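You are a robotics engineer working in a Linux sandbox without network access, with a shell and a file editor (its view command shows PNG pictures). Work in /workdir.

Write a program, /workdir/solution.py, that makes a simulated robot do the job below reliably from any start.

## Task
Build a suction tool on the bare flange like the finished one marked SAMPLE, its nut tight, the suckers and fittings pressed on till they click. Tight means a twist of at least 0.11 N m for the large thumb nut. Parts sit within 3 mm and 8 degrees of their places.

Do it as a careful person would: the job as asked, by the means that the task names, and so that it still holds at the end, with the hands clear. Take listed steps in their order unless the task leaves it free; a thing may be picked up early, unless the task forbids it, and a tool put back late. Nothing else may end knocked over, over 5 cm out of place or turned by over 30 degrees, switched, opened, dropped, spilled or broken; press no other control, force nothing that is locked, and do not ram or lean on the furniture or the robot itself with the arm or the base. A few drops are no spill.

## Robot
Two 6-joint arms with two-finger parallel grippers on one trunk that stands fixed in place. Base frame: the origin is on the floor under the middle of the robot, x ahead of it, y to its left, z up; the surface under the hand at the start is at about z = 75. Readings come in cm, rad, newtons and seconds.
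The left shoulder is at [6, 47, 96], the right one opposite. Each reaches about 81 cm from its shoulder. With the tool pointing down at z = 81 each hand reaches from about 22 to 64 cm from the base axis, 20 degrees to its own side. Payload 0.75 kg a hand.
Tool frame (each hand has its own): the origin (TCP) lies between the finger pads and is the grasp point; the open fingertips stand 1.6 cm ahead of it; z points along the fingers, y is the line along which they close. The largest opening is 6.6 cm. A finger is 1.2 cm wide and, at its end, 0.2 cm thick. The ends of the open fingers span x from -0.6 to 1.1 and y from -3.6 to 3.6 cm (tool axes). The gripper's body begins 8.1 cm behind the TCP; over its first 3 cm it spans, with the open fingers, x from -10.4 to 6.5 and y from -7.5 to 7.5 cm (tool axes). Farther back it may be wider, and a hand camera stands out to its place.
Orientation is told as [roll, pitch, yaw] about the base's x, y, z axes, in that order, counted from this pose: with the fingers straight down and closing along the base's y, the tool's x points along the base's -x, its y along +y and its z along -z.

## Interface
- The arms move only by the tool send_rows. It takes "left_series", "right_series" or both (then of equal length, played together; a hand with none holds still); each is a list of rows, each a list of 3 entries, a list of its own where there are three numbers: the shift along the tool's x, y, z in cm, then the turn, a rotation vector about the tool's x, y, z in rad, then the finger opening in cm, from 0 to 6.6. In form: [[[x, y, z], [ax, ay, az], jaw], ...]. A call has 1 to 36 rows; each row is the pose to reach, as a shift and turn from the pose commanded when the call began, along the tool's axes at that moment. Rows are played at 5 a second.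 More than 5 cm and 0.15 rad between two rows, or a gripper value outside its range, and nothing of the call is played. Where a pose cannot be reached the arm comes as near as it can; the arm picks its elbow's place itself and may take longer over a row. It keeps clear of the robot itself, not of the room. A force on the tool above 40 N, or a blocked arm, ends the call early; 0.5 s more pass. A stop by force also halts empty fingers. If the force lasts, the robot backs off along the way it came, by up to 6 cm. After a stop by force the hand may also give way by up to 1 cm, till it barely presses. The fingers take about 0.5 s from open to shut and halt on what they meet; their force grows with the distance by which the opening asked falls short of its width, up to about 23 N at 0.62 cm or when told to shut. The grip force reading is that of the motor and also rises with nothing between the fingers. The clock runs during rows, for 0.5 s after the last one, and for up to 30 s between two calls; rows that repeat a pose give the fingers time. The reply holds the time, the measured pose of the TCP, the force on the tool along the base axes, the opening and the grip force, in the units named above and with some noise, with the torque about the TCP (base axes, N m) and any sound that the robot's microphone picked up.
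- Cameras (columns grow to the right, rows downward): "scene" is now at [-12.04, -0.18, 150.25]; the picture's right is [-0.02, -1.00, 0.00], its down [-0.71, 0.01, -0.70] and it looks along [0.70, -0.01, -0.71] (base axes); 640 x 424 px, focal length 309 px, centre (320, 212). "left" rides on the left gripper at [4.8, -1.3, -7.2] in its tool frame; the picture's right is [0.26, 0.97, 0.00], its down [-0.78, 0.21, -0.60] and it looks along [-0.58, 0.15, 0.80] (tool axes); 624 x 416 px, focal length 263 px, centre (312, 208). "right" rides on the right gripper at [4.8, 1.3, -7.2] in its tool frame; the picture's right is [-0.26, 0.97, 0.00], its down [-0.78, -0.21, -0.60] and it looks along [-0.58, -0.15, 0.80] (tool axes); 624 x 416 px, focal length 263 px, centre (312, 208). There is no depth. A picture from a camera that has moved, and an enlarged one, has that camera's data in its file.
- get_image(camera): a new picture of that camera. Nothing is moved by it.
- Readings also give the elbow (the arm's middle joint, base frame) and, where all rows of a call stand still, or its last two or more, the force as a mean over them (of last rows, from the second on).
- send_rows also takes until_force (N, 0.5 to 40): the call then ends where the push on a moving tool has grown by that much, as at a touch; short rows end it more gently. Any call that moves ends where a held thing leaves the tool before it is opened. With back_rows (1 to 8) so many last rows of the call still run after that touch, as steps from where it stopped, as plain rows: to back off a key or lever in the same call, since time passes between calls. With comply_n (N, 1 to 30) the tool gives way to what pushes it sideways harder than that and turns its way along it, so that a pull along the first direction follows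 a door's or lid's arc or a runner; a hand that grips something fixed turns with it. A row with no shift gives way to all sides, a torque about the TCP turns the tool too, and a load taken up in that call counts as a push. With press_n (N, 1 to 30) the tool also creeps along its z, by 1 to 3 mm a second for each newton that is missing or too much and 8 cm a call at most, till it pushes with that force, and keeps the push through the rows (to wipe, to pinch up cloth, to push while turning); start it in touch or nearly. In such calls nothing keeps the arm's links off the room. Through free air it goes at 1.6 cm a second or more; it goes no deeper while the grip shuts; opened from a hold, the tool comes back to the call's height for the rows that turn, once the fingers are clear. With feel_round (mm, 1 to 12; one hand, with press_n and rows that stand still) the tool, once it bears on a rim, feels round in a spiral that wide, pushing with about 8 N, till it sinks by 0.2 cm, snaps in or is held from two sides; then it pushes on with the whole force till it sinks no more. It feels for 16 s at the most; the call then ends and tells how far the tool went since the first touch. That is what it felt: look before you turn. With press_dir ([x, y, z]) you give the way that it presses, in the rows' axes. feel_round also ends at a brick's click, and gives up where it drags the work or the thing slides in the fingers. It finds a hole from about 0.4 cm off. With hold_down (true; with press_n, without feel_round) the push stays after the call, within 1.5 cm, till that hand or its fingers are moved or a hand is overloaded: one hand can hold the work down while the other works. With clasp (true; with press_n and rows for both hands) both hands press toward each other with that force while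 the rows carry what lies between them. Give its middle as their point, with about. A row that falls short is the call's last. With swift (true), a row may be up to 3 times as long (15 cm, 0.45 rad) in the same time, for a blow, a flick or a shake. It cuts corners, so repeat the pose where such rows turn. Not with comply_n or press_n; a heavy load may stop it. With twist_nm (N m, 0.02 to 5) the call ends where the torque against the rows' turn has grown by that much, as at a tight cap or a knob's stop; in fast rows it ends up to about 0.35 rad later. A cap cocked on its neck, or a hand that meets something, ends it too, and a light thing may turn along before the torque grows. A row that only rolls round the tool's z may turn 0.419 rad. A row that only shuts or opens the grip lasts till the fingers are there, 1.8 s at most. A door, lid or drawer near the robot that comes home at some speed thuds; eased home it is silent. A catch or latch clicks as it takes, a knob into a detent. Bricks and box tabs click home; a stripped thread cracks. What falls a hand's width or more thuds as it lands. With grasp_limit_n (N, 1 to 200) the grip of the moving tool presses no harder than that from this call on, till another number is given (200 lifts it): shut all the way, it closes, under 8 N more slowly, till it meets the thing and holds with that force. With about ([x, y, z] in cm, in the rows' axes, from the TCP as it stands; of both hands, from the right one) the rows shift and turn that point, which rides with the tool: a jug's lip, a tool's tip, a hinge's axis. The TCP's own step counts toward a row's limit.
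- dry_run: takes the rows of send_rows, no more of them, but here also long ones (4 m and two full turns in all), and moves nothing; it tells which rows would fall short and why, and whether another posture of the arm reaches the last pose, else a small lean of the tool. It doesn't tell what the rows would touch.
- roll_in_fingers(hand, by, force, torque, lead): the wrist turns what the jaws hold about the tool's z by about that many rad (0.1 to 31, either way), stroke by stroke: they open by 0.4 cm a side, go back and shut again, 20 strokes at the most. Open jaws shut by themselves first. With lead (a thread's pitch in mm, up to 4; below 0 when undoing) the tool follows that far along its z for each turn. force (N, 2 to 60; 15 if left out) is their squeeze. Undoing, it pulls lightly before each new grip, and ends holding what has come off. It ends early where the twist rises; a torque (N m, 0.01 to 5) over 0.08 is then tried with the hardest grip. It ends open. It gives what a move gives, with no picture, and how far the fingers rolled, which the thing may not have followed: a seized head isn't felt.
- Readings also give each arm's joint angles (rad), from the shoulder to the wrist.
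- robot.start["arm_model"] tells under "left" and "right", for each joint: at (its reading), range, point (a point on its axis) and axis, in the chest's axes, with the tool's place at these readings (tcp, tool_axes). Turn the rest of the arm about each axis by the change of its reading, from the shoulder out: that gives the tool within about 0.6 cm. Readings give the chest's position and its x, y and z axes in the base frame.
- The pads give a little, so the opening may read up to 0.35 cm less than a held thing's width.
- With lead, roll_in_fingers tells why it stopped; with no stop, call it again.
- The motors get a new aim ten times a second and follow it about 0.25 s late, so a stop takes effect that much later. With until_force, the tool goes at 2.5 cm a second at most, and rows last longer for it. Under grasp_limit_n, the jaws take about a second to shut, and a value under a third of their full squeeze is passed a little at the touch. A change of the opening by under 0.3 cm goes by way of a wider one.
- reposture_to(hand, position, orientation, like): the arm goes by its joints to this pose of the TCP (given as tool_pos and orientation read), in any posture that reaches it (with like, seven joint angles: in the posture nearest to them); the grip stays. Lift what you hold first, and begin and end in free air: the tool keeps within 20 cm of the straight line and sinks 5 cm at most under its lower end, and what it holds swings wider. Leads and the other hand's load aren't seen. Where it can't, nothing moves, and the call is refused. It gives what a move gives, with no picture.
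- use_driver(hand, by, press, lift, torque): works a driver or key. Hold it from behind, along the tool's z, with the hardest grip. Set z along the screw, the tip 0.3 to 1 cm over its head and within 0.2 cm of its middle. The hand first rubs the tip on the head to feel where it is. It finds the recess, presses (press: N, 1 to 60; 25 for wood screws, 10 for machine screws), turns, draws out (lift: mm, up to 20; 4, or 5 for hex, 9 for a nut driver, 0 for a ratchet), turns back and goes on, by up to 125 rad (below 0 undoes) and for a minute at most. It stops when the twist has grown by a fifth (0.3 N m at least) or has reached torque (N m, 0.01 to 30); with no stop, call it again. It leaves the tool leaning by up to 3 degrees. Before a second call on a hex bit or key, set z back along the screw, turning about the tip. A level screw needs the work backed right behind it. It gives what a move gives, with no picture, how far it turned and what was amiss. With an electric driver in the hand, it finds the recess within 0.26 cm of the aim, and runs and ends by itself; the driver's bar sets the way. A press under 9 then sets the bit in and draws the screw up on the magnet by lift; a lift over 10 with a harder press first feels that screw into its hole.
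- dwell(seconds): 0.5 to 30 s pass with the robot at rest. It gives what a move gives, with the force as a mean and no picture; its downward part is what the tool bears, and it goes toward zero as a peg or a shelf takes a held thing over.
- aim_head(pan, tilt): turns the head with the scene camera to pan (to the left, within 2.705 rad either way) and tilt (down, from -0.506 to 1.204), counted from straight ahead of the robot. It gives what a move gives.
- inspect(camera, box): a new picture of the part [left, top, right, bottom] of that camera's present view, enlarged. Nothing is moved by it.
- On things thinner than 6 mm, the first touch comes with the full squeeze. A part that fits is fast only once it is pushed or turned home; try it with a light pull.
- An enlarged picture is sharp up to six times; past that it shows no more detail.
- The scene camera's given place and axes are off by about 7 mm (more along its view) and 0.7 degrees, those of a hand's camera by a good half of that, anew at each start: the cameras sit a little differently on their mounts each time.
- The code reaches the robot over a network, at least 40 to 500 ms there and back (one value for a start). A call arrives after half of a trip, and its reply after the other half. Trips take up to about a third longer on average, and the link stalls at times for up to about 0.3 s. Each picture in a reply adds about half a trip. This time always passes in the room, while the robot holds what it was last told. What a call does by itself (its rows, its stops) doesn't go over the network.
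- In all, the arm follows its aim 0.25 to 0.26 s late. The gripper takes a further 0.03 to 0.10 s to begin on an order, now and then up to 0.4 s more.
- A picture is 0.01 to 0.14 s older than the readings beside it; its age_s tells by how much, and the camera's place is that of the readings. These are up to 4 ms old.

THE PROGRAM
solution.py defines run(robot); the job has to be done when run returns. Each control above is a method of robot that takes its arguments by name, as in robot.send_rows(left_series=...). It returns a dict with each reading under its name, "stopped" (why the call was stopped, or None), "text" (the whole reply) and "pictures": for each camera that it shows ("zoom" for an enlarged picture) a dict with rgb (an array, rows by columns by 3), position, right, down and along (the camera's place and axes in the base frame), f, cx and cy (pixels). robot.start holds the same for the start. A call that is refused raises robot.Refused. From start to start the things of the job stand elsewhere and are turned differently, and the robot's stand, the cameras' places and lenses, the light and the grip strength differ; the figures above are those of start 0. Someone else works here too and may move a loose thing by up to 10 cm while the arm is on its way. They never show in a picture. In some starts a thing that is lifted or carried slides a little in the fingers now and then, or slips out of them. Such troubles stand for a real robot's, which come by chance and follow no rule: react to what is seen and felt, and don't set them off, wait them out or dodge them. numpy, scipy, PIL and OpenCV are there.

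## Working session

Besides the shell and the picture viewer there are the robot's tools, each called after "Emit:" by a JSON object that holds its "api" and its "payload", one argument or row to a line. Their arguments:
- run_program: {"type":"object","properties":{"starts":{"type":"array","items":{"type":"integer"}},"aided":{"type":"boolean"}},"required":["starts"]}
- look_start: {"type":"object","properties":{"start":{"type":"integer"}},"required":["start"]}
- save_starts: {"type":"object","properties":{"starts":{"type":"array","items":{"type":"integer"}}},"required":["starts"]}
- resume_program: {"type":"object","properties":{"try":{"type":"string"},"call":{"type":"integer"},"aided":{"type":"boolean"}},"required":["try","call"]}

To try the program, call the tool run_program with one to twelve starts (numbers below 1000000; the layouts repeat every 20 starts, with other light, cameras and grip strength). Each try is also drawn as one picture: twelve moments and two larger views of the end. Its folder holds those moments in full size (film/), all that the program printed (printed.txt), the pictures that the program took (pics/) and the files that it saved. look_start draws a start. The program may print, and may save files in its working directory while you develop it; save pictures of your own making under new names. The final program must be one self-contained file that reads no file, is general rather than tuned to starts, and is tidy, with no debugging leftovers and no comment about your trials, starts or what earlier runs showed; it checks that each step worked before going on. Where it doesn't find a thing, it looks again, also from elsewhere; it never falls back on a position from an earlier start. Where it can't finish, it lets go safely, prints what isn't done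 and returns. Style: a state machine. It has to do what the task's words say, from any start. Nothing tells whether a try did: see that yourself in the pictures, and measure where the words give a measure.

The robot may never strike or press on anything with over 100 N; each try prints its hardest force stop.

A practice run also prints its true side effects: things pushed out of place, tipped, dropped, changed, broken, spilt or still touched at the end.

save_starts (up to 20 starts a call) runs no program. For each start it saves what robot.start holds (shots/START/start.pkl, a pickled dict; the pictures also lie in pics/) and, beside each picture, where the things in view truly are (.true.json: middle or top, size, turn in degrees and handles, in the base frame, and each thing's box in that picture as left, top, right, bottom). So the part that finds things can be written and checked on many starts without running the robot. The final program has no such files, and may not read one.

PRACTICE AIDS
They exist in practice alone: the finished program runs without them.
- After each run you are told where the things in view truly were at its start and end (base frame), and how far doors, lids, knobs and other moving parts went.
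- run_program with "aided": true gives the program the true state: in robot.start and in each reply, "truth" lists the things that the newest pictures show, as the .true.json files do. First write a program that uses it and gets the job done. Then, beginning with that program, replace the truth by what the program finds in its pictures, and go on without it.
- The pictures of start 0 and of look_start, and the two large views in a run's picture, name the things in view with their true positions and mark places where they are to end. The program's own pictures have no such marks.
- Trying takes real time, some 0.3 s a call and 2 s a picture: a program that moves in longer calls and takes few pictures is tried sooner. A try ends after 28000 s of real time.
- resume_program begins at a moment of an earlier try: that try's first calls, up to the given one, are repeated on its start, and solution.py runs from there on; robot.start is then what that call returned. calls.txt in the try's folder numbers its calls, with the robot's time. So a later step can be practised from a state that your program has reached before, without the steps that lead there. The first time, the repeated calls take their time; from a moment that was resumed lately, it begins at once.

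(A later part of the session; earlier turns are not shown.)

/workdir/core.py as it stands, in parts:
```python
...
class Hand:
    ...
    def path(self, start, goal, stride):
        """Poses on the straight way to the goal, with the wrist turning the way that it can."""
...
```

Emit:
{"api": "run_program", "payload": {
  "starts": [201,202,203,204,205,206,207,208,209,210,211,212]
}}

```text
start 201: the program ran to its end; ended at 839 s after 583 calls; force stops 0; side effects: none; picture: runs/046_start201/film.png
truly, at the start (base frame, cm): bare tool flange middle [38.6, -0.3, 78.9], turned 17.0 degrees; red collar middle [37.0, 12.3, 76.2], turned -177.0 degrees; black cross arm middle [44.1, 14.6, 76.6], turned 101.0 degrees; white cross arm middle [23.9, 1.8, 76.1], turned -110.0 degrees; large thumb nut middle [29.4, -21.3, 75.7], turned 166.0 degrees; black hose fitting middle [38.3, -28.0, 76.2], turned -63.0 degrees; brass silencer middle [26.2, -27.1, 76.3], turned -22.0 degrees; blue sucker middle [33.5, 18.5, 76.1], turned 143.0 degrees; blue sucker middle [32.0, 11.1, 76.1], turned -174.0 degrees; blue sucker middle [24.8, -13.6, 76.1], turned -31.0 degrees; blue sucker middle [32.5, -16.4, 76.1], turned 20.0 degrees; small wooden holder middle [39.5, -17.0, 75.5], turned -90.0 degrees; short test block middle [50.0, -25.0, 78.7], turned -93.0 degrees; middle test block middle [58.0, -23.5, 79.5], turned -88.0 degrees; power switch middle [59.2, -33.2, 79.8], turned to 20.0 degrees (shut 0.0, open 20.0)
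truly, at the end (base frame, cm): bare tool flange middle [33.5, -1.3, 78.9], turned -7.0 degrees; red collar middle [33.5, -1.3, 77.8], turned 115.0 degrees; black cross arm middle [33.4, -1.3, 80.6], turned -6.0 degrees; white cross arm middle [33.5, -1.2, 81.1], turned -96.0 degrees; large thumb nut middle [33.5, -1.3, 81.7], turned 114.0 degrees; black hose fitting middle [29.5, -3.8, 77.1], turned -72.0 degrees; brass silencer middle [36.7, -4.6, 77.1], turned 47.0 degrees; blue sucker middle [27.9, -0.6, 82.5], turned 168.0 degrees; blue sucker middle [34.0, 4.3, 82.5], turned 165.0 degrees; blue sucker middle [39.0, -1.9, 82.5], turned 128.0 degrees; blue sucker middle [32.9, -6.8, 82.5], turned 60.0 degrees; usb stick middle [46.4, -56.7, 75.4], turned -20.0 degrees; short test block middle [50.0, -25.0, 78.7], turned -93.0 degrees; speed dial middle [59.2, -45.3, 80.4], turned to 70.0 degrees (shut 0.0, open 70.0); down button middle [58.7, -37.7, 79.8], slid to -0.0 (shut 0.0, open 0.3); probe button middle [59.1, -41.0, 79.8], slid to -0.0 (shut 0.0, open 0.3)
truly, parts that move: power switch turns from 0 (shut) to 20 (open) degrees: 20 at the start, 20 to 20 on the way, 20 at the end; speed dial turns from 0 (shut) to 70 (open) degrees: 70 at the start, 70 to 70 on the way, 70 at the end; down button slides from 0 (shut) to 3 (open) mm: -0 at the start, -0 to -0 on the way, -0 at the end; probe button slides from 0 (shut) to 3 (open) mm: -0 at the start, -0 to -0 on the way, -0 at the end; parts scale tare button slides from 0 (shut) to 2 (open) mm: -0 at the start, -0 to -0 on the way, -0 at the end
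PUT_DOWN: stopped in row 8 (left hand): the held thing left the tool; the commanded pose is now the measured one
The suction tool is built.

start 202: the program ran to its end; ended at 746 s after 547 calls; force stops 0; side effects: none; picture: runs/046_start202/film.png
truly, at the start (base frame, cm): bare tool flange middle [43.0, 8.6, 78.9], turned -88.0 degrees; red collar middle [29.9, 10.0, 76.2], turned -12.0 degrees; black cross arm middle [36.7, 26.5, 76.6], turned 178.0 degrees; white cross arm middle [34.4, -2.4, 76.1], turned -82.0 degrees; large thumb nut middle [28.5, -6.6, 75.7], turned 151.0 degrees; black hose fitting middle [44.5, -1.3, 76.2], turned 12.0 degrees; brass silencer middle [34.5, 11.7, 76.3], turned -170.0 degrees; blue sucker middle [24.7, 15.2, 76.1], turned -80.0 degrees; blue sucker middle [32.5, 16.1, 76.1], turned 3.0 degrees; blue sucker middle [37.1, -15.2, 76.1], turned -98.0 degrees; blue sucker middle [32.7, -23.5, 76.1], turned 67.0 degrees; small wooden holder middle [44.5, -12.0, 75.5], turned -90.0 degrees; short test block middle [55.0, -20.0, 78.7], turned -93.0 degrees; middle test block middle [63.0, -18.5, 79.5], turned -88.0 degrees; power switch middle [64.2, -28.2, 79.8], turned to 20.0 degrees (shut 0.0, open 20.0); down button middle [63.8, -32.7, 79.8], slid to -0.0 (shut 0.0, open 0.3)
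truly, at the end (base frame, cm): bare tool flange middle [36.0, 3.2, 78.9], turned -94.0 degrees; red collar middle [36.0, 3.2, 77.8], turned -16.0 degrees; black cross arm middle [36.0, 3.2, 80.6], turned 84.0 degrees; white cross arm middle [36.0, 3.2, 81.1], turned -5.0 degrees; large thumb nut middle [36.0, 3.2, 81.7], turned 131.0 degrees; black hose fitting middle [33.3, 7.0, 77.1], turned -23.0 degrees; brass silencer middle [32.8, -0.2, 77.1], turned -127.0 degrees; blue sucker middle [41.6, 2.6, 82.5], turned 109.0 degrees; blue sucker middle [36.6, 8.7, 82.5], turned -30.0 degrees; blue sucker middle [30.5, 3.7, 82.5], turned -165.0 degrees; blue sucker middle [35.4, -2.4, 82.5], turned 107.0 degrees; usb stick middle [51.4, -51.7, 75.4], turned -20.0 degrees; speed dial middle [64.2, -40.3, 80.4], turned to 70.0 degrees (shut 0.0, open 70.0); short test block middle [55.0, -20.0, 78.7], turned -93.0 degrees; probe button middle [64.1, -36.0, 79.8], slid to -0.0 (shut 0.0, open 0.3); small wooden holder middle [44.5, -12.0, 75.5], turned -90.0 degrees
truly, parts that move: power switch turns from 0 (shut) to 20 (open) degrees: 20 at the start, 20 to 20 on the way, 20 at the end; down button slides from 0 (shut) to 3 (open) mm: -0 at the start, -0 to -0 on the way, -0 at the end; probe button slides from 0 (shut) to 3 (open) mm: -0 at the start, -0 to -0 on the way, -0 at the end; speed dial turns from 0 (shut) to 70 (open) degrees: 70 at the start, 70 to 70 on the way, 70 at the end; parts scale tare button slides from 0 (shut) to 2 (open) mm: -0 at the start, -0 to -0 on the way, -0 at the end
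The suction tool is built.

start 203: the program ran to its end; ended at 768 s after 558 calls; force stops 0; side effects: none; picture: runs/046_start203/film.png
truly, at the start (base frame, cm): bare tool flange middle [45.9, -9.7, 78.9], turned 109.0 degrees; red collar middle [27.9, -5.0, 76.2], turned 95.0 degrees; black cross arm middle [43.4, 20.6, 76.6], turned -77.0 degrees; white cross arm middle [29.6, -13.6, 76.1], turned 3.0 degrees; large thumb nut middle [37.2, 1.3, 75.7], turned -102.0 degrees; black hose fitting middle [31.6, -18.3, 76.2], turned 100.0 degrees; brass silencer middle [34.1, -37.3, 76.3], turned -145.0 degrees; blue sucker middle [36.8, 17.7, 76.1], turned 138.0 degrees; blue sucker middle [36.1, 11.6, 76.1], turned -90.0 degrees; blue sucker middle [45.7, 8.0, 76.1], turned 99.0 degrees; blue sucker middle [31.5, -27.6, 76.1], turned -175.0 degrees; short test block middle [55.0, -30.0, 78.7], turned -93.0 degrees; small wooden holder middle [44.5, -22.0, 75.5], turned -90.0 degrees; middle test block middle [63.0, -28.5, 79.5], turned -88.0 degrees; power switch middle [64.2, -38.2, 79.8], turned to 20.0 degrees (shut 0.0, open 20.0); down button middle [63.7, -42.7, 79.8], slid to -0.0 (shut 0.0, open 0.3)
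truly, at the end (base frame, cm): bare tool flange middle [32.9, -1.3, 78.9], turned 77.0 degrees; red collar middle [32.9, -1.3, 77.8], turned 98.0 degrees; black cross arm middle [32.9, -1.3, 80.6], turned -105.0 degrees; white cross arm middle [32.9, -1.3, 81.1], turned -14.0 degrees; large thumb nut middle [32.9, -1.3, 81.7], turned -149.0 degrees; black hose fitting middle [35.1, -5.5, 77.1], turned 147.0 degrees; brass silencer middle [36.7, 1.5, 77.1], turned 66.0 degrees; blue sucker middle [27.5, 0.1, 82.5], turned 154.0 degrees; blue sucker middle [34.3, 4.1, 82.5], turned -111.0 degrees; blue sucker middle [38.4, -2.7, 82.5], turned 40.0 degrees; blue sucker middle [31.5, -6.8, 82.5], turned -142.0 degrees; short test block middle [55.0, -30.0, 78.7], turned -93.0 degrees; small wooden holder middle [44.5, -22.0, 75.5], turned -90.0 degrees; usb stick middle [51.4, -61.7, 75.4], turned -20.0 degrees; down button middle [63.7, -42.7, 79.8], slid to -0.0 (shut 0.0, open 0.3); probe button middle [64.1, -46.0, 79.8], slid to -0.0 (shut 0.0, open 0.3)
truly, parts that move: power switch turns from 0 (shut) to 20 (open) degrees: 20 at the start, 20 to 20 on the way, 20 at the end; down button slides from 0 (shut) to 3 (open) mm: -0 at the start, -0 to -0 on the way, -0 at the end; probe button slides from 0 (shut) to 3 (open) mm: -0 at the start, -0 to -0 on the way, -0 at the end; parts scale tare button slides from 0 (shut) to 2 (open) mm: -0 at the start, -0 to -0 on the way, -0 at the end; speed dial turns from 0 (shut) to 70 (open) degrees: 70 at the start, 70 to 70 on the way, 70 at the end
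The suction tool is built.

start 204: the program ran to its end; ended at 960 s after 711 calls; force stops 0; side effects: none; picture: runs/046_start204/film.png
truly, at the start (base frame, cm): bare tool flange middle [41.3, 5.1, 78.9], turned 36.0 degrees; red collar middle [33.9, 17.7, 76.2], turned -5.0 degrees; black cross arm middle [29.4, 33.1, 76.6], turned 138.0 degrees; white cross arm middle [25.8, -15.2, 76.1], turned -97.0 degrees; large thumb nut middle [22.9, 0.6, 75.7], turned 164.0 degrees; black hose fitting middle [23.0, 20.9, 76.2], turned -40.0 degrees; brass silencer middle [22.4, -5.6, 76.3], turned 114.0 degrees; blue sucker middle [45.4, 18.5, 76.1], turned 166.0 degrees; blue sucker middle [27.7, 21.7, 76.1], turned 84.0 degrees; blue sucker middle [21.8, 6.2, 76.1], turned 24.0 degrees; blue sucker middle [33.2, -5.3, 76.1], turned 161.0 degrees; small wooden holder middle [39.5, -7.0, 75.5], turned -90.0 degrees; short test block middle [50.0, -15.0, 78.7], turned -93.0 degrees; middle test block middle [58.0, -13.5, 79.5], turned -88.0 degrees; power switch middle [59.2, -23.2, 79.8], turned to 20.0 degrees (shut 0.0, open 20.0); tall test block middle [66.0, -15.0, 80.5], turned -82.0 degrees
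truly, at the end (base frame, cm): bare tool flange middle [32.5, 5.9, 78.9], turned 14.0 degrees; red collar middle [32.5, 5.8, 77.8], turned -93.0 degrees; black cross arm middle [32.5, 5.9, 80.6], turned 13.0 degrees; white cross arm middle [32.5, 5.9, 81.1], turned 104.0 degrees; large thumb nut middle [32.5, 5.9, 81.7], turned -106.0 degrees; black hose fitting middle [29.7, 2.1, 77.1], turned 170.0 degrees; brass silencer middle [36.7, 3.8, 77.1], turned 116.0 degrees; blue sucker middle [31.1, 11.3, 82.5], turned 81.0 degrees; blue sucker middle [37.9, 7.1, 82.5], turned -23.0 degrees; blue sucker middle [27.0, 4.6, 82.5], turned -128.0 degrees; blue sucker middle [33.9, 0.4, 82.5], turned 171.0 degrees; usb stick middle [46.4, -46.7, 75.4], turned -20.0 degrees; speed dial middle [59.2, -35.3, 80.4], turned to 70.0 degrees (shut 0.0, open 70.0); short test block middle [50.0, -15.0, 78.7], turned -93.0 degrees; emergency stop middle [65.1, -34.7, 81.5], slid to 0.0 (shut 0.0, open 0.7); jog box middle [62.8, -28.9, 77.3], turned -84.0 degrees
truly, parts that move: power switch turns from 0 (shut) to 20 (open) degrees: 20 at the start, 20 to 20 on the way, 20 at the end; speed dial turns from 0 (shut) to 70 (open) degrees: 70 at the start, 70 to 70 on the way, 70 at the end; probe button slides from 0 (shut) to 3 (open) mm: -0 at the start, -0 to -0 on the way, -0 at the end; down button slides from 0 (shut) to 3 (open) mm: -0 at the start, -0 to -0 on the way, -0 at the end; cycle button slides from 0 (shut) to 3 (open) mm: -0 at the start, -0 to -0 on the way, -0 at the end; emergency stop slides from 0 (shut) to 7 (open) mm: 0 at the start, 0 to 0 on the way, 0 at the end; parts scale tare button slides from 0 (shut) to 2 (open) mm: -0 at the start, -0 to -0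 on the way, -0 at the end
PICK: the red collar is not where it was seen
The suction tool is built.

start 205: the program ran to its end; ended at 858 s after 558 calls; force stops 0; side effects: none; picture: runs/046_start205/film.png
truly, at the start (base frame, cm): bare tool flange middle [45.0, 1.0, 78.9], turned 100.0 degrees; red collar middle [35.0, -22.4, 76.2], turned 17.0 degrees; black cross arm middle [40.8, 21.9, 76.6], turned 107.0 degrees; white cross arm middle [33.8, -29.2, 76.1], turned 1.0 degrees; large thumb nut middle [29.6, -18.1, 75.7], turned 150.0 degrees; black hose fitting middle [38.5, -15.6, 76.2], turned 77.0 degrees; brass silencer middle [24.7, -8.2, 76.3], turned -106.0 degrees; blue sucker middle [27.9, 21.3, 76.1], turned -105.0 degrees; blue sucker middle [31.1, -9.9, 76.1], turned -44.0 degrees; blue sucker middle [28.9, 4.2, 76.1], turned 138.0 degrees; blue sucker middle [24.7, -15.5, 76.1], turned -79.0 degrees; small wooden holder middle [44.5, -17.0, 75.5], turned -90.0 degrees; short test block middle [55.0, -25.0, 78.7], turned -93.0 degrees; middle test block middle [63.0, -23.5, 79.5], turned -88.0 degrees; power switch middle [64.2, -33.2, 79.8], turned to 20.0 degrees (shut 0.0, open 20.0)
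truly, at the end (base frame, cm): bare tool flange middle [34.6, -2.5, 78.9], turned 81.0 degrees; red collar middle [34.6, -2.5, 77.8], turned 11.0 degrees; black cross arm middle [34.6, -2.5, 80.6], turned -98.0 degrees; white cross arm middle [34.6, -2.5, 81.1], turned -9.0 degrees; large thumb nut middle [34.6, -2.5, 81.7], turned 140.0 degrees; black hose fitting middle [37.0, -6.5, 77.1], turned 129.0 degrees; brass silencer middle [38.1, 0.6, 77.1], turned -101.0 degrees; blue sucker middle [29.1, -1.6, 82.5], turned -89.0 degrees; blue sucker middle [33.8, -8.0, 82.5], turned -26.0 degrees; blue sucker middle [35.4, 3.1, 82.5], turned 117.0 degrees; blue sucker middle [40.1, -3.4, 82.5], turned 62.0 degrees; usb stick middle [51.4, -56.7, 75.4], turned -20.0 degrees; short test block middle [55.0, -25.0, 78.7], turned -93.0 degrees; small wooden holder middle [44.5, -17.0, 75.5], turned -90.0 degrees; speed dial middle [64.2, -45.3, 80.4], turned to 70.0 degrees (shut 0.0, open 70.0); down button middle [63.7, -37.7, 79.8], slid to -0.0 (shut 0.0, open 0.3)
truly, parts that move: power switch turns from 0 (shut) to 20 (open) degrees: 20 at the start, 20 to 20 on the way, 20 at the end; down button slides from 0 (shut) to 3 (open) mm: -0 at the start, -0 to -0 on the way, -0 at the end; speed dial turns from 0 (shut) to 70 (open) degrees: 70 at the start, 70 to 70 on the way, 70 at the end; parts scale tare button slides from 0 (shut) to 2 (open) mm: -0 at the start, -0 to -0 on the way, -0 at the end; probe button slides from 0 (shut) to 3 (open) mm: -0 at the start, -0 to -0 on the way, -0 at the end; emergency stop slides from 0 (shut) to 7 (open) mm: 0 at the start, 0 to 0 on the way, 0 at the end
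The suction tool is built.

start 206: the program ran to its end; ended at 825 s after 572 calls; force stops 0; side effects: none; picture: runs/046_start206/film.png
truly, at the start (base frame, cm): bare tool flange middle [28.6, 2.7, 78.9], turned 7.0 degrees; red collar middle [44.9, 17.5, 76.2], turned -3.0 degrees; black cross arm middle [34.8, 25.9, 76.6], turned 91.0 degrees; white cross arm middle [33.3, -18.2, 76.1], turned 107.0 degrees; large thumb nut middle [37.1, -6.2, 75.7], turned 130.0 degrees; black hose fitting middle [31.6, -6.7, 76.2], turned -137.0 degrees; brass silencer middle [43.1, -22.4, 76.3], turned -169.0 degrees; blue sucker middle [42.2, 26.2, 76.1], turned 33.0 degrees; blue sucker middle [25.6, 17.1, 76.1], turned 77.0 degrees; blue sucker middle [45.7, 2.9, 76.1], turned -61.0 degrees; blue sucker middle [40.6, 5.8, 76.1], turned 105.0 degrees; small wooden holder middle [44.5, -12.0, 75.5], turned -90.0 degrees; short test block middle [55.0, -20.0, 78.7], turned -93.0 degrees; middle test block middle [63.0, -18.5, 79.5], turned -88.0 degrees; power switch middle [64.2, -28.2, 79.8], turned to 20.0 degrees (shut 0.0, open 20.0); down button middle [63.7, -32.7, 79.8], slid to -0.0 (shut 0.0, open 0.3)
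truly, at the end (base frame, cm): bare tool flange middle [28.0, 4.2, 78.9], turned -4.0 degrees; black cross arm middle [28.0, 4.2, 80.6], turned 176.0 degrees; white cross arm middle [28.0, 4.2, 81.1], turned 84.0 degrees; large thumb nut middle [28.0, 4.2, 81.7], turned 127.0 degrees; black hose fitting middle [24.2, 1.5, 77.1], turned -153.0 degrees; brass silencer middle [31.3, 1.0, 77.1], turned -82.0 degrees; blue sucker middle [28.5, 9.8, 82.5], turned -24.0 degrees; blue sucker middle [22.4, 4.6, 82.5], turned 91.0 degrees; blue sucker middle [27.4, -1.4, 82.5], turned -28.0 degrees; blue sucker middle [33.5, 3.8, 82.5], turned -39.0 degrees; usb stick middle [51.4, -51.7, 75.4], turned -20.0 degrees; speed dial middle [64.2, -40.3, 80.4], turned to 70.0 degrees (shut 0.0, open 70.0); short test block middle [55.0, -20.0, 78.7], turned -93.0 degrees
truly, parts that move: power switch turns from 0 (shut) to 20 (open) degrees: 20 at the start, 20 to 20 on the way, 20 at the end; down button slides from 0 (shut) to 3 (open) mm: -0 at the start, -0 to -0 on the way, -0 at the end; speed dial turns from 0 (shut) to 70 (open) degrees: 70 at the start, 70 to 70 on the way, 70 at the end; probe button slides from 0 (shut) to 3 (open) mm: -0 at the start, -0 to -0 on the way, -0 at the end; parts scale tare button slides from 0 (shut) to 2 (open) mm: -0 at the start, -0 to -0 on the way, -0 at the end
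PICK: the sucker is not where it was seen
The suction tool is built.

start 207: the program ran to its end; ended at 900 s after 512 calls; force stops 0; side effects: none; picture: runs/046_start207/film.png
truly, at the start (base frame, cm): bare tool flange middle [36.7, 2.4, 78.9], turned 92.0 degrees; red collar middle [27.3, 3.2, 76.2], turned 134.0 degrees; black cross arm middle [28.1, 16.3, 76.6], turned -103.0 degrees; white cross arm middle [27.4, -20.1, 76.1], turned 59.0 degrees; large thumb nut middle [46.9, -26.1, 75.7], turned 141.0 degrees; black hose fitting middle [35.8, -18.6, 76.2], turned -72.0 degrees; brass silencer middle [44.1, 3.5, 76.3], turned 63.0 degrees; blue sucker middle [52.4, 5.8, 76.1], turned 130.0 degrees; blue sucker middle [37.2, 14.8, 76.1], turned -80.0 degrees; blue sucker middle [37.4, -9.3, 76.1], turned 35.0 degrees; blue sucker middle [45.8, -4.0, 76.1], turned 74.0 degrees; small wooden holder middle [44.5, -17.0, 75.5], turned -90.0 degrees; short test block middle [55.0, -25.0, 78.7], turned -93.0 degrees; middle test block middle [63.0, -23.5, 79.5], turned -88.0 degrees; power switch middle [64.2, -33.2, 79.8], turned to 20.0 degrees (shut 0.0, open 20.0)
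truly, at the end (base frame, cm): bare tool flange middle [36.3, 4.5, 78.9], turned 67.0 degrees; red collar middle [36.2, 4.5, 77.8], turned 80.0 degrees; black cross arm middle [36.3, 4.5, 80.6], turned -113.0 degrees; white cross arm middle [36.3, 4.5, 81.1], turned 156.0 degrees; large thumb nut middle [36.3, 4.5, 81.7], turned 147.0 degrees; black hose fitting middle [37.6, 0.0, 77.1], turned -37.0 degrees; brass silencer middle [40.5, 6.6, 77.1], turned -67.0 degrees; blue sucker middle [31.2, 6.8, 82.5], turned 121.0 degrees; blue sucker middle [38.5, 9.6, 82.5], turned -69.0 degrees; blue sucker middle [34.0, -0.6, 82.5], turned 42.0 degrees; blue sucker middle [41.4, 2.2, 82.5], turned 80.0 degrees; usb stick middle [51.4, -56.7, 75.4], turned -20.0 degrees; short test block middle [55.0, -25.0, 78.7], turned -93.0 degrees; speed dial middle [64.2, -45.3, 80.4], turned to 70.0 degrees (shut 0.0, open 70.0); small wooden holder middle [44.5, -17.0, 75.5], turned -90.0 degrees; probe button middle [64.1, -41.0, 79.8], slid to -0.0 (shut 0.0, open 0.3)
truly, parts that move: power switch turns from 0 (shut) to 20 (open) degrees: 20 at the start, 20 to 20 on the way, 20 at the end; speed dial turns from 0 (shut) to 70 (open) degrees: 70 at the start, 70 to 70 on the way, 70 at the end; down button slides from 0 (shut) to 3 (open) mm: -0 at the start, -0 to -0 on the way, -0 at the end; parts scale tare button slides from 0 (shut) to 2 (open) mm: -0 at the start, -0 to -0 on the way, -0 at the end; probe button slides from 0 (shut) to 3 (open) mm: -0 at the start, -0 to -0 on the way, -0 at the end
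The suction tool is built.

start 208: the program ran to its end; ended at 1099 s after 647 calls; force stops 0; side effects: none; picture: runs/046_start208/film.png
truly, at the start (base frame, cm): bare tool flange middle [44.5, 0.3, 78.9], turned -92.0 degrees; red collar middle [49.2, 9.2, 76.2], turned -90.0 degrees; black cross arm middle [34.1, 21.2, 76.6], turned 7.0 degrees; white cross arm middle [34.9, -11.9, 76.1], turned 91.0 degrees; large thumb nut middle [42.2, -27.6, 75.7], turned 8.0 degrees; black hose fitting middle [41.4, 9.3, 76.2], turned -1.0 degrees; brass silencer middle [51.6, -5.6, 76.3], turned -177.0 degrees; blue sucker middle [52.4, 17.4, 76.1], turned 79.0 degrees; blue sucker middle [35.1, 2.4, 76.1], turned -169.0 degrees; blue sucker middle [33.5, 10.6, 76.1], turned -21.0 degrees; blue sucker middle [35.9, -24.9, 76.1], turned -78.0 degrees; small wooden holder middle [49.5, -22.0, 75.5], turned -90.0 degrees; short test block middle [60.0, -30.0, 78.7], turned -93.0 degrees; middle test block middle [68.0, -28.5, 79.5], turned -88.0 degrees; power switch middle [69.2, -38.2, 79.8], turned to 20.0 degrees (shut 0.0, open 20.0); down button middle [68.7, -42.7, 79.8], slid to -0.0 (shut 0.0, open 0.3)
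truly, at the end (base frame, cm): bare tool flange middle [33.3, 2.1, 78.9], turned -115.0 degrees; red collar middle [33.2, 2.1, 77.8], turned -146.0 degrees; black cross arm middle [33.3, 2.1, 80.6], turned -115.0 degrees; white cross arm middle [33.3, 2.1, 81.1], turned -24.0 degrees; large thumb nut middle [33.3, 2.1, 81.7], turned -14.0 degrees; black hose fitting middle [32.1, 6.6, 77.1], turned -26.0 degrees; brass silencer middle [29.0, 0.1, 77.1], turned 173.0 degrees; blue sucker middle [28.2, 4.4, 82.5], turned 86.0 degrees; blue sucker middle [30.9, -3.0, 82.5], turned -166.0 degrees; blue sucker middle [35.7, 7.1, 82.5], turned -32.0 degrees; blue sucker middle [38.4, -0.3, 82.5], turned -18.0 degrees; small wooden holder middle [49.5, -22.0, 75.5], turned -90.0 degrees; short test block middle [60.0, -30.0, 78.7], turned -93.0 degrees; usb stick middle [56.4, -61.7, 75.4], turned -20.0 degrees
truly, parts that move: power switch turns from 0 (shut) to 20 (open) degrees: 20 at the start, 20 to 20 on the way, 20 at the end; down button slides from 0 (shut) to 3 (open) mm: -0 at the start, -0 to -0 on the way, -0 at the end; parts scale tare button slides from 0 (shut) to 2 (open) mm: -0 at the start, -0 to -0 on the way, -0 at the end
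The suction tool is built.

start 209: the program ran to its end; ended at 1101 s after 704 calls; force stops 0; side effects: none; picture: runs/046_start209/film.png
truly, at the start (base frame, cm): bare tool flange middle [35.1, 9.3, 78.9], turned -170.0 degrees; red collar middle [22.9, 6.9, 76.2], turned 55.0 degrees; black cross arm middle [48.8, 4.1, 76.6], turned -96.0 degrees; white cross arm middle [29.3, -14.1, 76.1], turned -63.0 degrees; large thumb nut middle [25.0, 16.0, 75.7], turned 144.0 degrees; black hose fitting middle [22.0, -2.6, 76.2], turned -3.0 degrees; brass silencer middle [27.0, -24.2, 76.3], turned -163.0 degrees; blue sucker middle [30.1, 31.2, 76.1], turned -21.0 degrees; blue sucker middle [39.3, 20.5, 76.1], turned -160.0 degrees; blue sucker middle [35.2, -0.5, 76.1], turned 90.0 degrees; blue sucker middle [33.7, 19.3, 76.1], turned 56.0 degrees; small wooden holder middle [39.5, -12.0, 75.5], turned -90.0 degrees; short test block middle [50.0, -20.0, 78.7], turned -93.0 degrees; middle test block middle [58.0, -18.5, 79.5], turned -88.0 degrees; power switch middle [59.2, -28.2, 79.8], turned to 20.0 degrees (shut 0.0, open 20.0); tall test block middle [66.0, -20.0, 80.5], turned -82.0 degrees
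truly, at the end (base frame, cm): bare tool flange middle [31.4, 3.3, 78.9], turned 177.0 degrees; black cross arm middle [31.5, 3.3, 80.6], turned 177.0 degrees; white cross arm middle [31.5, 3.3, 81.1], turned -93.0 degrees; large thumb nut middle [31.4, 3.3, 81.7], turned 64.0 degrees; black hose fitting middle [35.2, 6.1, 77.1], turned -141.0 degrees; brass silencer middle [28.0, 6.5, 77.1], turned 134.0 degrees; blue sucker middle [31.7, 8.9, 82.5], turned 172.0 degrees; blue sucker middle [37.1, 3.0, 82.5], turned 78.0 degrees; blue sucker middle [31.2, -2.3, 82.5], turned 112.0 degrees; blue sucker middle [25.9, 3.6, 82.5], turned 87.0 degrees; usb stick middle [46.4, -51.7, 75.4], turned -20.0 degrees; speed dial middle [59.2, -40.3, 80.4], turned to 70.0 degrees (shut 0.0, open 70.0); probe button middle [59.1, -36.0, 79.8], slid to -0.0 (shut 0.0, open 0.3); short test block middle [50.0, -20.0, 78.7], turned -93.0 degrees; cycle button middle [62.0, -35.7, 79.8], slid to -0.0 (shut 0.0, open 0.3); small wooden holder middle [39.5, -12.0, 75.5], turned -90.0 degrees
truly, parts that move: power switch turns from 0 (shut) to 20 (open) degrees: 20 at the start, 20 to 20 on the way, 20 at the end; speed dial turns from 0 (shut) to 70 (open) degrees: 70 at the start, 70 to 70 on the way, 70 at the end; probe button slides from 0 (shut) to 3 (open) mm: -0 at the start, -0 to -0 on the way, -0 at the end; emergency stop slides from 0 (shut) to 7 (open) mm: 0 at the start, 0 to 0 on the way, 0 at the end; down button slides from 0 (shut) to 3 (open) mm: -0 at the start, -0 to -0 on the way, -0 at the end; parts scale tare button slides from 0 (shut) to 2 (open) mm: -0 at the start, -0 to -0 on the way, -0 at the end; cycle button slides from 0 (shut) to 3 (open) mm: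 -0 at the start, -0 to -0 on the way, -0 at the end
PICK: stopped in row 4 (left hand): the held thing left the tool; the commanded pose is now the measured one
The suction tool is built.

start 210: the program ran to its end; ended at 753 s after 547 calls; force stops 0; side effects: none; picture: runs/046_start210/film.png
truly, at the start (base frame, cm): bare tool flange middle [46.1, 6.5, 78.9], turned -101.0 degrees; red collar middle [50.8, 17.3, 76.2], turned 151.0 degrees; black cross arm middle [37.1, 21.7, 76.6], turned -98.0 degrees; white cross arm middle [35.4, -10.3, 76.1], turned -105.0 degrees; large thumb nut middle [28.7, 7.6, 75.7], turned -17.0 degrees; black hose fitting middle [49.5, -2.8, 76.2], turned -44.0 degrees; brass silencer middle [44.9, -2.6, 76.3], turned 89.0 degrees; blue sucker middle [32.5, 33.7, 76.1], turned -163.0 degrees; blue sucker middle [36.9, 5.9, 76.1], turned -35.0 degrees; blue sucker middle [29.0, -13.9, 76.1], turned -171.0 degrees; blue sucker middle [38.6, -24.6, 76.1], turned -145.0 degrees; small wooden holder middle [49.5, -12.0, 75.5], turned -90.0 degrees; short test block middle [60.0, -20.0, 78.7], turned -93.0 degrees; middle test block middle [68.0, -18.5, 79.5], turned -88.0 degrees; power switch middle [69.2, -28.2, 79.8], turned to 20.0 degrees (shut 0.0, open 20.0)
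truly, at the end (base frame, cm): bare tool flange middle [32.4, -4.4, 78.9], turned -94.0 degrees; red collar middle [32.4, -4.4, 77.8], turned 86.0 degrees; black cross arm middle [32.4, -4.4, 80.6], turned -94.0 degrees; white cross arm middle [32.4, -4.4, 81.1], turned 176.0 degrees; large thumb nut middle [32.4, -4.4, 81.7], turned -6.0 degrees; black hose fitting middle [29.7, -0.6, 77.1], turned -124.0 degrees; brass silencer middle [29.2, -7.8, 77.1], turned 85.0 degrees; blue sucker middle [32.8, 1.2, 82.5], turned 135.0 degrees; blue sucker middle [26.8, -4.0, 82.5], turned 41.0 degrees; blue sucker middle [38.0, -4.8, 82.5], turned -71.0 degrees; blue sucker middle [32.0, -10.0, 82.5], turned -89.0 degrees; usb stick middle [56.4, -51.7, 75.4], turned -20.0 degrees; short test block middle [60.0, -20.0, 78.7], turned -93.0 degrees
truly, parts that move: power switch turns from 0 (shut) to 20 (open) degrees: 20 at the start, 20 to 20 on the way, 20 at the end; parts scale tare button slides from 0 (shut) to 2 (open) mm: -0 at the start, -0 to -0 on the way, -0 at the end; down button slides from 0 (shut) to 3 (open) mm: -0 at the start, -0 to -0 on the way, -0 at the end
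The suction tool is built.

start 211: the program ran to its end; ended at 897 s after 652 calls; force stops 0; side effects: none; picture: runs/046_start211/film.png
truly, at the start (base frame, cm): bare tool flange middle [28.9, 4.8, 78.9], turned -173.0 degrees; red collar middle [27.0, -4.7, 76.2], turned -75.0 degrees; black cross arm middle [39.3, 20.1, 76.6], turned -136.0 degrees; white cross arm middle [24.7, -26.6, 76.1], turned -73.0 degrees; large thumb nut middle [32.3, -3.7, 75.7], turned 127.0 degrees; black hose fitting middle [32.9, -16.2, 76.2], turned -133.0 degrees; brass silencer middle [41.9, -31.1, 76.3], turned -115.0 degrees; blue sucker middle [23.2, 20.1, 76.1], turned -127.0 degrees; blue sucker middle [28.2, 14.1, 76.1], turned 122.0 degrees; blue sucker middle [41.4, -5.0, 76.1], turned 65.0 degrees; blue sucker middle [22.4, -10.7, 76.1], turned -167.0 degrees; small wooden holder middle [39.5, -17.0, 75.5], turned -90.0 degrees; short test block middle [50.0, -25.0, 78.7], turned -93.0 degrees; middle test block middle [58.0, -23.5, 79.5], turned -88.0 degrees; power switch middle [59.2, -33.2, 79.8], turned to 20.0 degrees (shut 0.0, open 20.0); down button middle [58.8, -37.7, 79.8], slid to -0.0 (shut 0.0, open 0.3)
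truly, at the end (base frame, cm): bare tool flange middle [27.9, 5.6, 78.9], turned 161.0 degrees; red collar middle [28.0, 5.6, 77.8], turned -124.0 degrees; black cross arm middle [28.0, 5.6, 80.6], turned -18.0 degrees; white cross arm middle [27.9, 5.6, 81.1], turned -109.0 degrees; large thumb nut middle [27.9, 5.6, 81.7], turned 96.0 degrees; black hose fitting middle [32.3, 7.2, 77.1], turned 31.0 degrees; brass silencer middle [25.5, 9.6, 77.1], turned -76.0 degrees; blue sucker middle [29.8, 10.9, 82.5], turned -37.0 degrees; blue sucker middle [22.6, 7.4, 82.5], turned 179.0 degrees; blue sucker middle [26.1, 0.3, 82.5], turned 92.0 degrees; blue sucker middle [33.2, 3.8, 82.5], turned 135.0 degrees; usb stick middle [46.4, -56.7, 75.4], turned -20.0 degrees; short test block middle [50.0, -25.0, 78.7], turned -93.0 degrees; speed dial middle [59.2, -45.3, 80.4], turned to 70.0 degrees (shut 0.0, open 70.0); down button middle [58.8, -37.7, 79.8], slid to -0.0 (shut 0.0, open 0.3); probe button middle [59.1, -41.0, 79.8], slid to -0.0 (shut 0.0, open 0.3)
truly, parts that move: power switch turns from 0 (shut) to 20 (open) degrees: 20 at the start, 20 to 20 on the way, 20 at the end; down button slides from 0 (shut) to 3 (open) mm: -0 at the start, -0 to -0 on the way, -0 at the end; speed dial turns from 0 (shut) to 70 (open) degrees: 70 at the start, 70 to 70 on the way, 70 at the end; probe button slides from 0 (shut) to 3 (open) mm: -0 at the start, -0 to -0 on the way, -0 at the end; parts scale tare button slides from 0 (shut) to 2 (open) mm: -0 at the start, -0 to -0 on the way, -0 at the end
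PICK: the silencer is not where it was seen
SEAT: the silencer cannot be made out in the fingers
The suction tool is built.

start 212: the program ran to its end; ended at 927 s after 546 calls; force stops 0; side effects: none; picture: runs/046_start212/film.png
truly, at the start (base frame, cm): bare tool flange middle [44.2, 2.7, 78.9], turned -8.0 degrees; red collar middle [27.1, 11.2, 76.2], turned 173.0 degrees; black cross arm middle [48.6, 19.3, 76.6], turned 85.0 degrees; white cross arm middle [32.3, -26.1, 76.1], turned 98.0 degrees; large thumb nut middle [27.9, -1.8, 75.7], turned -49.0 degrees; black hose fitting middle [34.0, -4.7, 76.2], turned -118.0 degrees; brass silencer middle [38.6, -11.0, 76.3], turned 174.0 degrees; blue sucker middle [36.4, 20.7, 76.1], turned 28.0 degrees; blue sucker middle [26.7, 6.1, 76.1], turned -99.0 degrees; blue sucker middle [37.4, -16.0, 76.1], turned -85.0 degrees; blue sucker middle [30.5, -14.6, 76.1], turned 14.0 degrees; small wooden holder middle [44.5, -17.0, 75.5], turned -90.0 degrees; short test block middle [55.0, -25.0, 78.7], turned -93.0 degrees; middle test block middle [63.0, -23.5, 79.5], turned -88.0 degrees; power switch middle [64.2, -33.2, 79.8], turned to 20.0 degrees (shut 0.0, open 20.0)
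truly, at the end (base frame, cm): bare tool flange middle [36.1, 3.9, 78.9], turned -19.0 degrees; red collar middle [36.1, 3.8, 77.8], turned 155.0 degrees; black cross arm middle [36.1, 3.9, 80.6], turned 162.0 degrees; white cross arm middle [36.1, 3.8, 81.1], turned -109.0 degrees; large thumb nut middle [36.1, 3.9, 81.7], turned 20.0 degrees; black hose fitting middle [31.8, 2.2, 77.1], turned 178.0 degrees; brass silencer middle [38.6, -0.1, 77.1], turned -131.0 degrees; blue sucker middle [41.4, 2.2, 82.5], turned -111.0 degrees; blue sucker middle [37.9, 9.1, 82.5], turned 163.0 degrees; blue sucker middle [30.8, 5.6, 82.5], turned -87.0 degrees; blue sucker middle [34.3, -1.5, 82.5], turned 25.0 degrees; usb stick middle [51.4, -56.7, 75.4], turned -20.0 degrees; short test block middle [55.0, -25.0, 78.7], turned -93.0 degrees; small wooden holder middle [44.5, -17.0, 75.5], turned -90.0 degrees; speed dial middle [64.2, -45.3, 80.4], turned to 70.0 degrees (shut 0.0, open 70.0); down button middle [63.8, -37.7, 79.8], slid to -0.0 (shut 0.0, open 0.3)
truly, parts that move: power switch turns from 0 (shut) to 20 (open) degrees: 20 at the start, 20 to 20 on the way, 20 at the end; speed dial turns from 0 (shut) to 70 (open) degrees: 70 at the start, 70 to 70 on the way, 70 at the end; down button slides from 0 (shut) to 3 (open) mm: -0 at the start, -0 to -0 on the way, -0 at the end; parts scale tare button slides from 0 (shut) to 2 (open) mm: -0 at the start, -0 to -0 on the way, -0 at the end; probe button slides from 0 (shut) to 3 (open) mm: -0 at the start, -0 to -0 on the way, -0 at the end
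CALIBRATE: the flange is not where it was seen
The suction tool is built.
```

View /workdir/runs/046_start206/film.png

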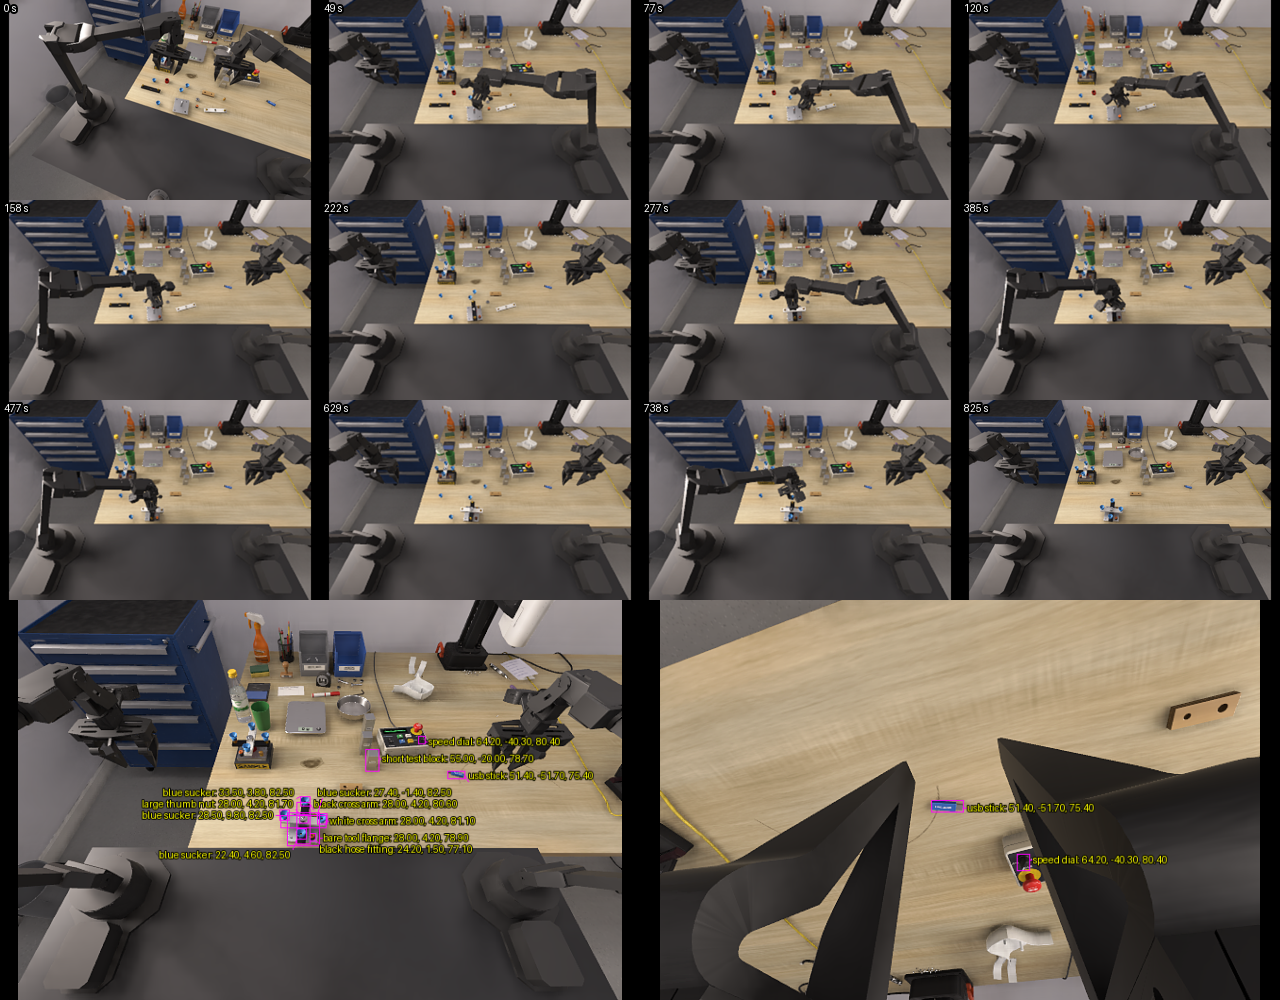

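```bash
cd /workdir && cp solution.py sol_046.py; cat pic2.py; ls runs/046_start206/pics | tail -8; ls runs/046_start206/film; sed -n 255,342p src/b_shapes.py
```

```text
"""pic2.py run from to : pictures of a plain run by call number"""
import sys,cv2,glob,os,numpy as np
d='runs/'+sys.argv[1]; W=int(os.environ.get('W',390)); C=int(os.environ.get('C',4))
calls=[l.split() for l in open(d+'/calls.txt')]
z=[int(c[0]) for c in calls if c[3]=='inspect']; fs=sorted(glob.glob(d+'/pics/*zoom*.png'),key=lambda x:int(os.path.basename(x).split('_')[0]))
print(len(z),len(fs)); ims=[]
a=list(map(int,sys.argv[2:]))
for c,f in zip(z,fs):
    if (a[0]<=c<=a[1]) if len(a)==2 else c in a:
        im=cv2.resize(cv2.imread(f),(W,W*2//3),interpolation=cv2.INTER_AREA); cv2.putText(im,str(c),(5,20),0,.6,(0,0,255),2); ims.append(im)
while len(ims)%C: ims.append(0*ims[0])
cv2.imwrite('v/a.png',np.vstack([np.hstack(ims[i:i+C]) for i in range(0,len(ims),C)]))
611_zoom.json
611_zoom.png
615_zoom.json
615_zoom.png
617_zoom.json
617_zoom.png
619_zoom.json
619_zoom.png
00_0s.png
01_49s.png
02_77s.png
03_120s.png
04_158s.png
05_222s.png
06_277s.png
07_385s.png
08_477s.png
09_629s.png
10_738s.png
11_825s.png
BLACK_ARM = Kind(
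    "black cross arm", cross_arm_shape((0.82, 0.57), 2.4),
    "black", (6.8, 1.3, 0.6), 2.6, 0.55, 0.3, 2, ((2.03, 0, 0), ON_EDGE))
WHITE_ARM = Kind(
    "white cross arm", cross_arm_shape((0.57, 0.82), 1.4),
    "grey", (6.8, 1.3, 0.9), 2.6, 0.55, 0.3, 2, ((2.31, 0, 0), ON_EDGE))
NUT = Kind(
    "thumb nut",
    Shape().lathe([(0.72, 0.01), (0.72, 0.4), (1.19, 0.4), (1.19, 1.38)], [0, 3]).circle(0.45, 1.4).circle(0.45, 0),
    "grey", (1.1, 1.1, 1.3), 2.45, 0.9, 0.55, 24, (ON_HEAD, ON_SIDE))
SUCKER = Kind(
    "sucker",
    Shape().lathe([(0.863, 0), (0.863, 0.914), (1.218, 1.218), (0.863, 1.52), (1.37, 2.08), (1.284, 2.13)], [0, 2, 4, 5]),
    "blue", (1.2, 1.2, 1.5), 2.45, 1.5, 0.9, 24, ((0, 1.29, 0), ON_HEAD))
FLANGE_WITH_NUT = replace(FLANGE, width=NUT.width, weight=5.5)


@dataclass(eq=False)
class Step:
    name: str
    kind: Kind
    seat: np.ndarray        # in the flange's frame
    gates: tuple            # the heights over the seat at which the part has to find a hole or a pin
    clicks: bool = False
    carrier: "Step" = None  # the part that bears the seat, where the flange itself doesn't

    def is_seated(self, frame):
        """Whether a part with this pose in the flange's frame sits at the seat."""
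        miss = inv(self.seat) @ frame
        square = tilt(miss) < 0.1 and (self.kind.round or abs(np.sin(spin(miss))) < 0.1)
        return square and norm(miss[:2, 3]) < 0.4 and miss[2, 3] < 0.28


BLACK_ON = Step("black cross arm on the post", BLACK_ARM, pose([0, 0, 3.9]), (3.76, 1.96))
WHITE_ON = Step("white cross arm on the post", WHITE_ARM, pose([0, 0, 4.9], rot(UP * np.pi / 2)), (2.76, 0.96))
NUT_ON = Step("thumb nut on the stud", NUT, pose([0, 0, 6.8]), (0.86,))
STEPS = [
    Step("hose fitting in AIR IN", HOSE_FITTING, pose([*AIR_IN, 0.72]), (0.78,), True),
    Step("silencer in VENT", SILENCER, pose([*VENT, 0.72]), (0.78,), True),
    Step("red collar on the post", COLLAR, pose([0, 0, 1.5]), (4.36,)),
    BLACK_ON,
    WHITE_ON,
    NUT_ON,
    Step("first sucker on the black arm", SUCKER, pose([PIN_SPAN, 0, 6.3]), (0.8,), True, BLACK_ON),
    Step("second sucker on the black arm", SUCKER, pose([-PIN_SPAN, 0, 6.3]), (0.8,), True, BLACK_ON),
    Step("first sucker on the white arm", SUCKER, pose([0, PIN_SPAN, 6.3]), (0.8,), True, WHITE_ON),
    Step("second sucker on the white arm", SUCKER, pose([0, -PIN_SPAN, 6.3]), (0.8,), True, WHITE_ON),
]
NUT_HOME = pose([0, 0, 5.95])
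PITCH = 0.125


def assembly(steps, tight=True):
    """The flange with the parts of these steps on it."""
    shape = Shape().add(FLANGE.shape, pose())
    for step in steps:
        shape.add(step.kind.shape, NUT_HOME if tight and step is NUT_ON else step.seat)
    return shape


SAMPLE = Shape().prism(rectangle(6.6, 6.0), 0, 3.4).add(assembly(STEPS), pose(3.4 * UP))
SAMPLE_LABEL = np.array([0, -6.0, 1.7])


@dataclass(eq=False)
class Thing:
    kind: Kind
    shape: Shape
    frame: np.ndarray
    doubtful: bool = False  # whether it needs a closer look before it is picked

    @property
    def position(self):
        return self.frame[:3, 3]

    @property
    def middle(self):
        return apply(self.frame, self.kind.middle)

    @property
    def corners(self):
        return apply(self.frame, self.shape.corners)

    @property
    def upright(self):
        return tilt(self.frame) < 0.5
```

```bash
cd /workdir && python - <<'E'
import cv2,glob,os,numpy as np
ims=[]
for d in sorted(glob.glob('runs/046_*')):
    fs=sorted(glob.glob(d+'/pics/*zoom*.png'),key=lambda x:int(os.path.basename(x).split('_')[0]))
    im=cv2.resize(cv2.imread(fs[-1]),(480,320),interpolation=cv2.INTER_AREA); cv2.putText(im,d[-3:],(5,20),0,.6,(0,0,255),2); ims.append(im)
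cv2.imwrite('v/end046.png',np.vstack([np.hstack(ims[i:i+3]) for i in range(0,12,3)]))
E
```

```text
(no output)
```

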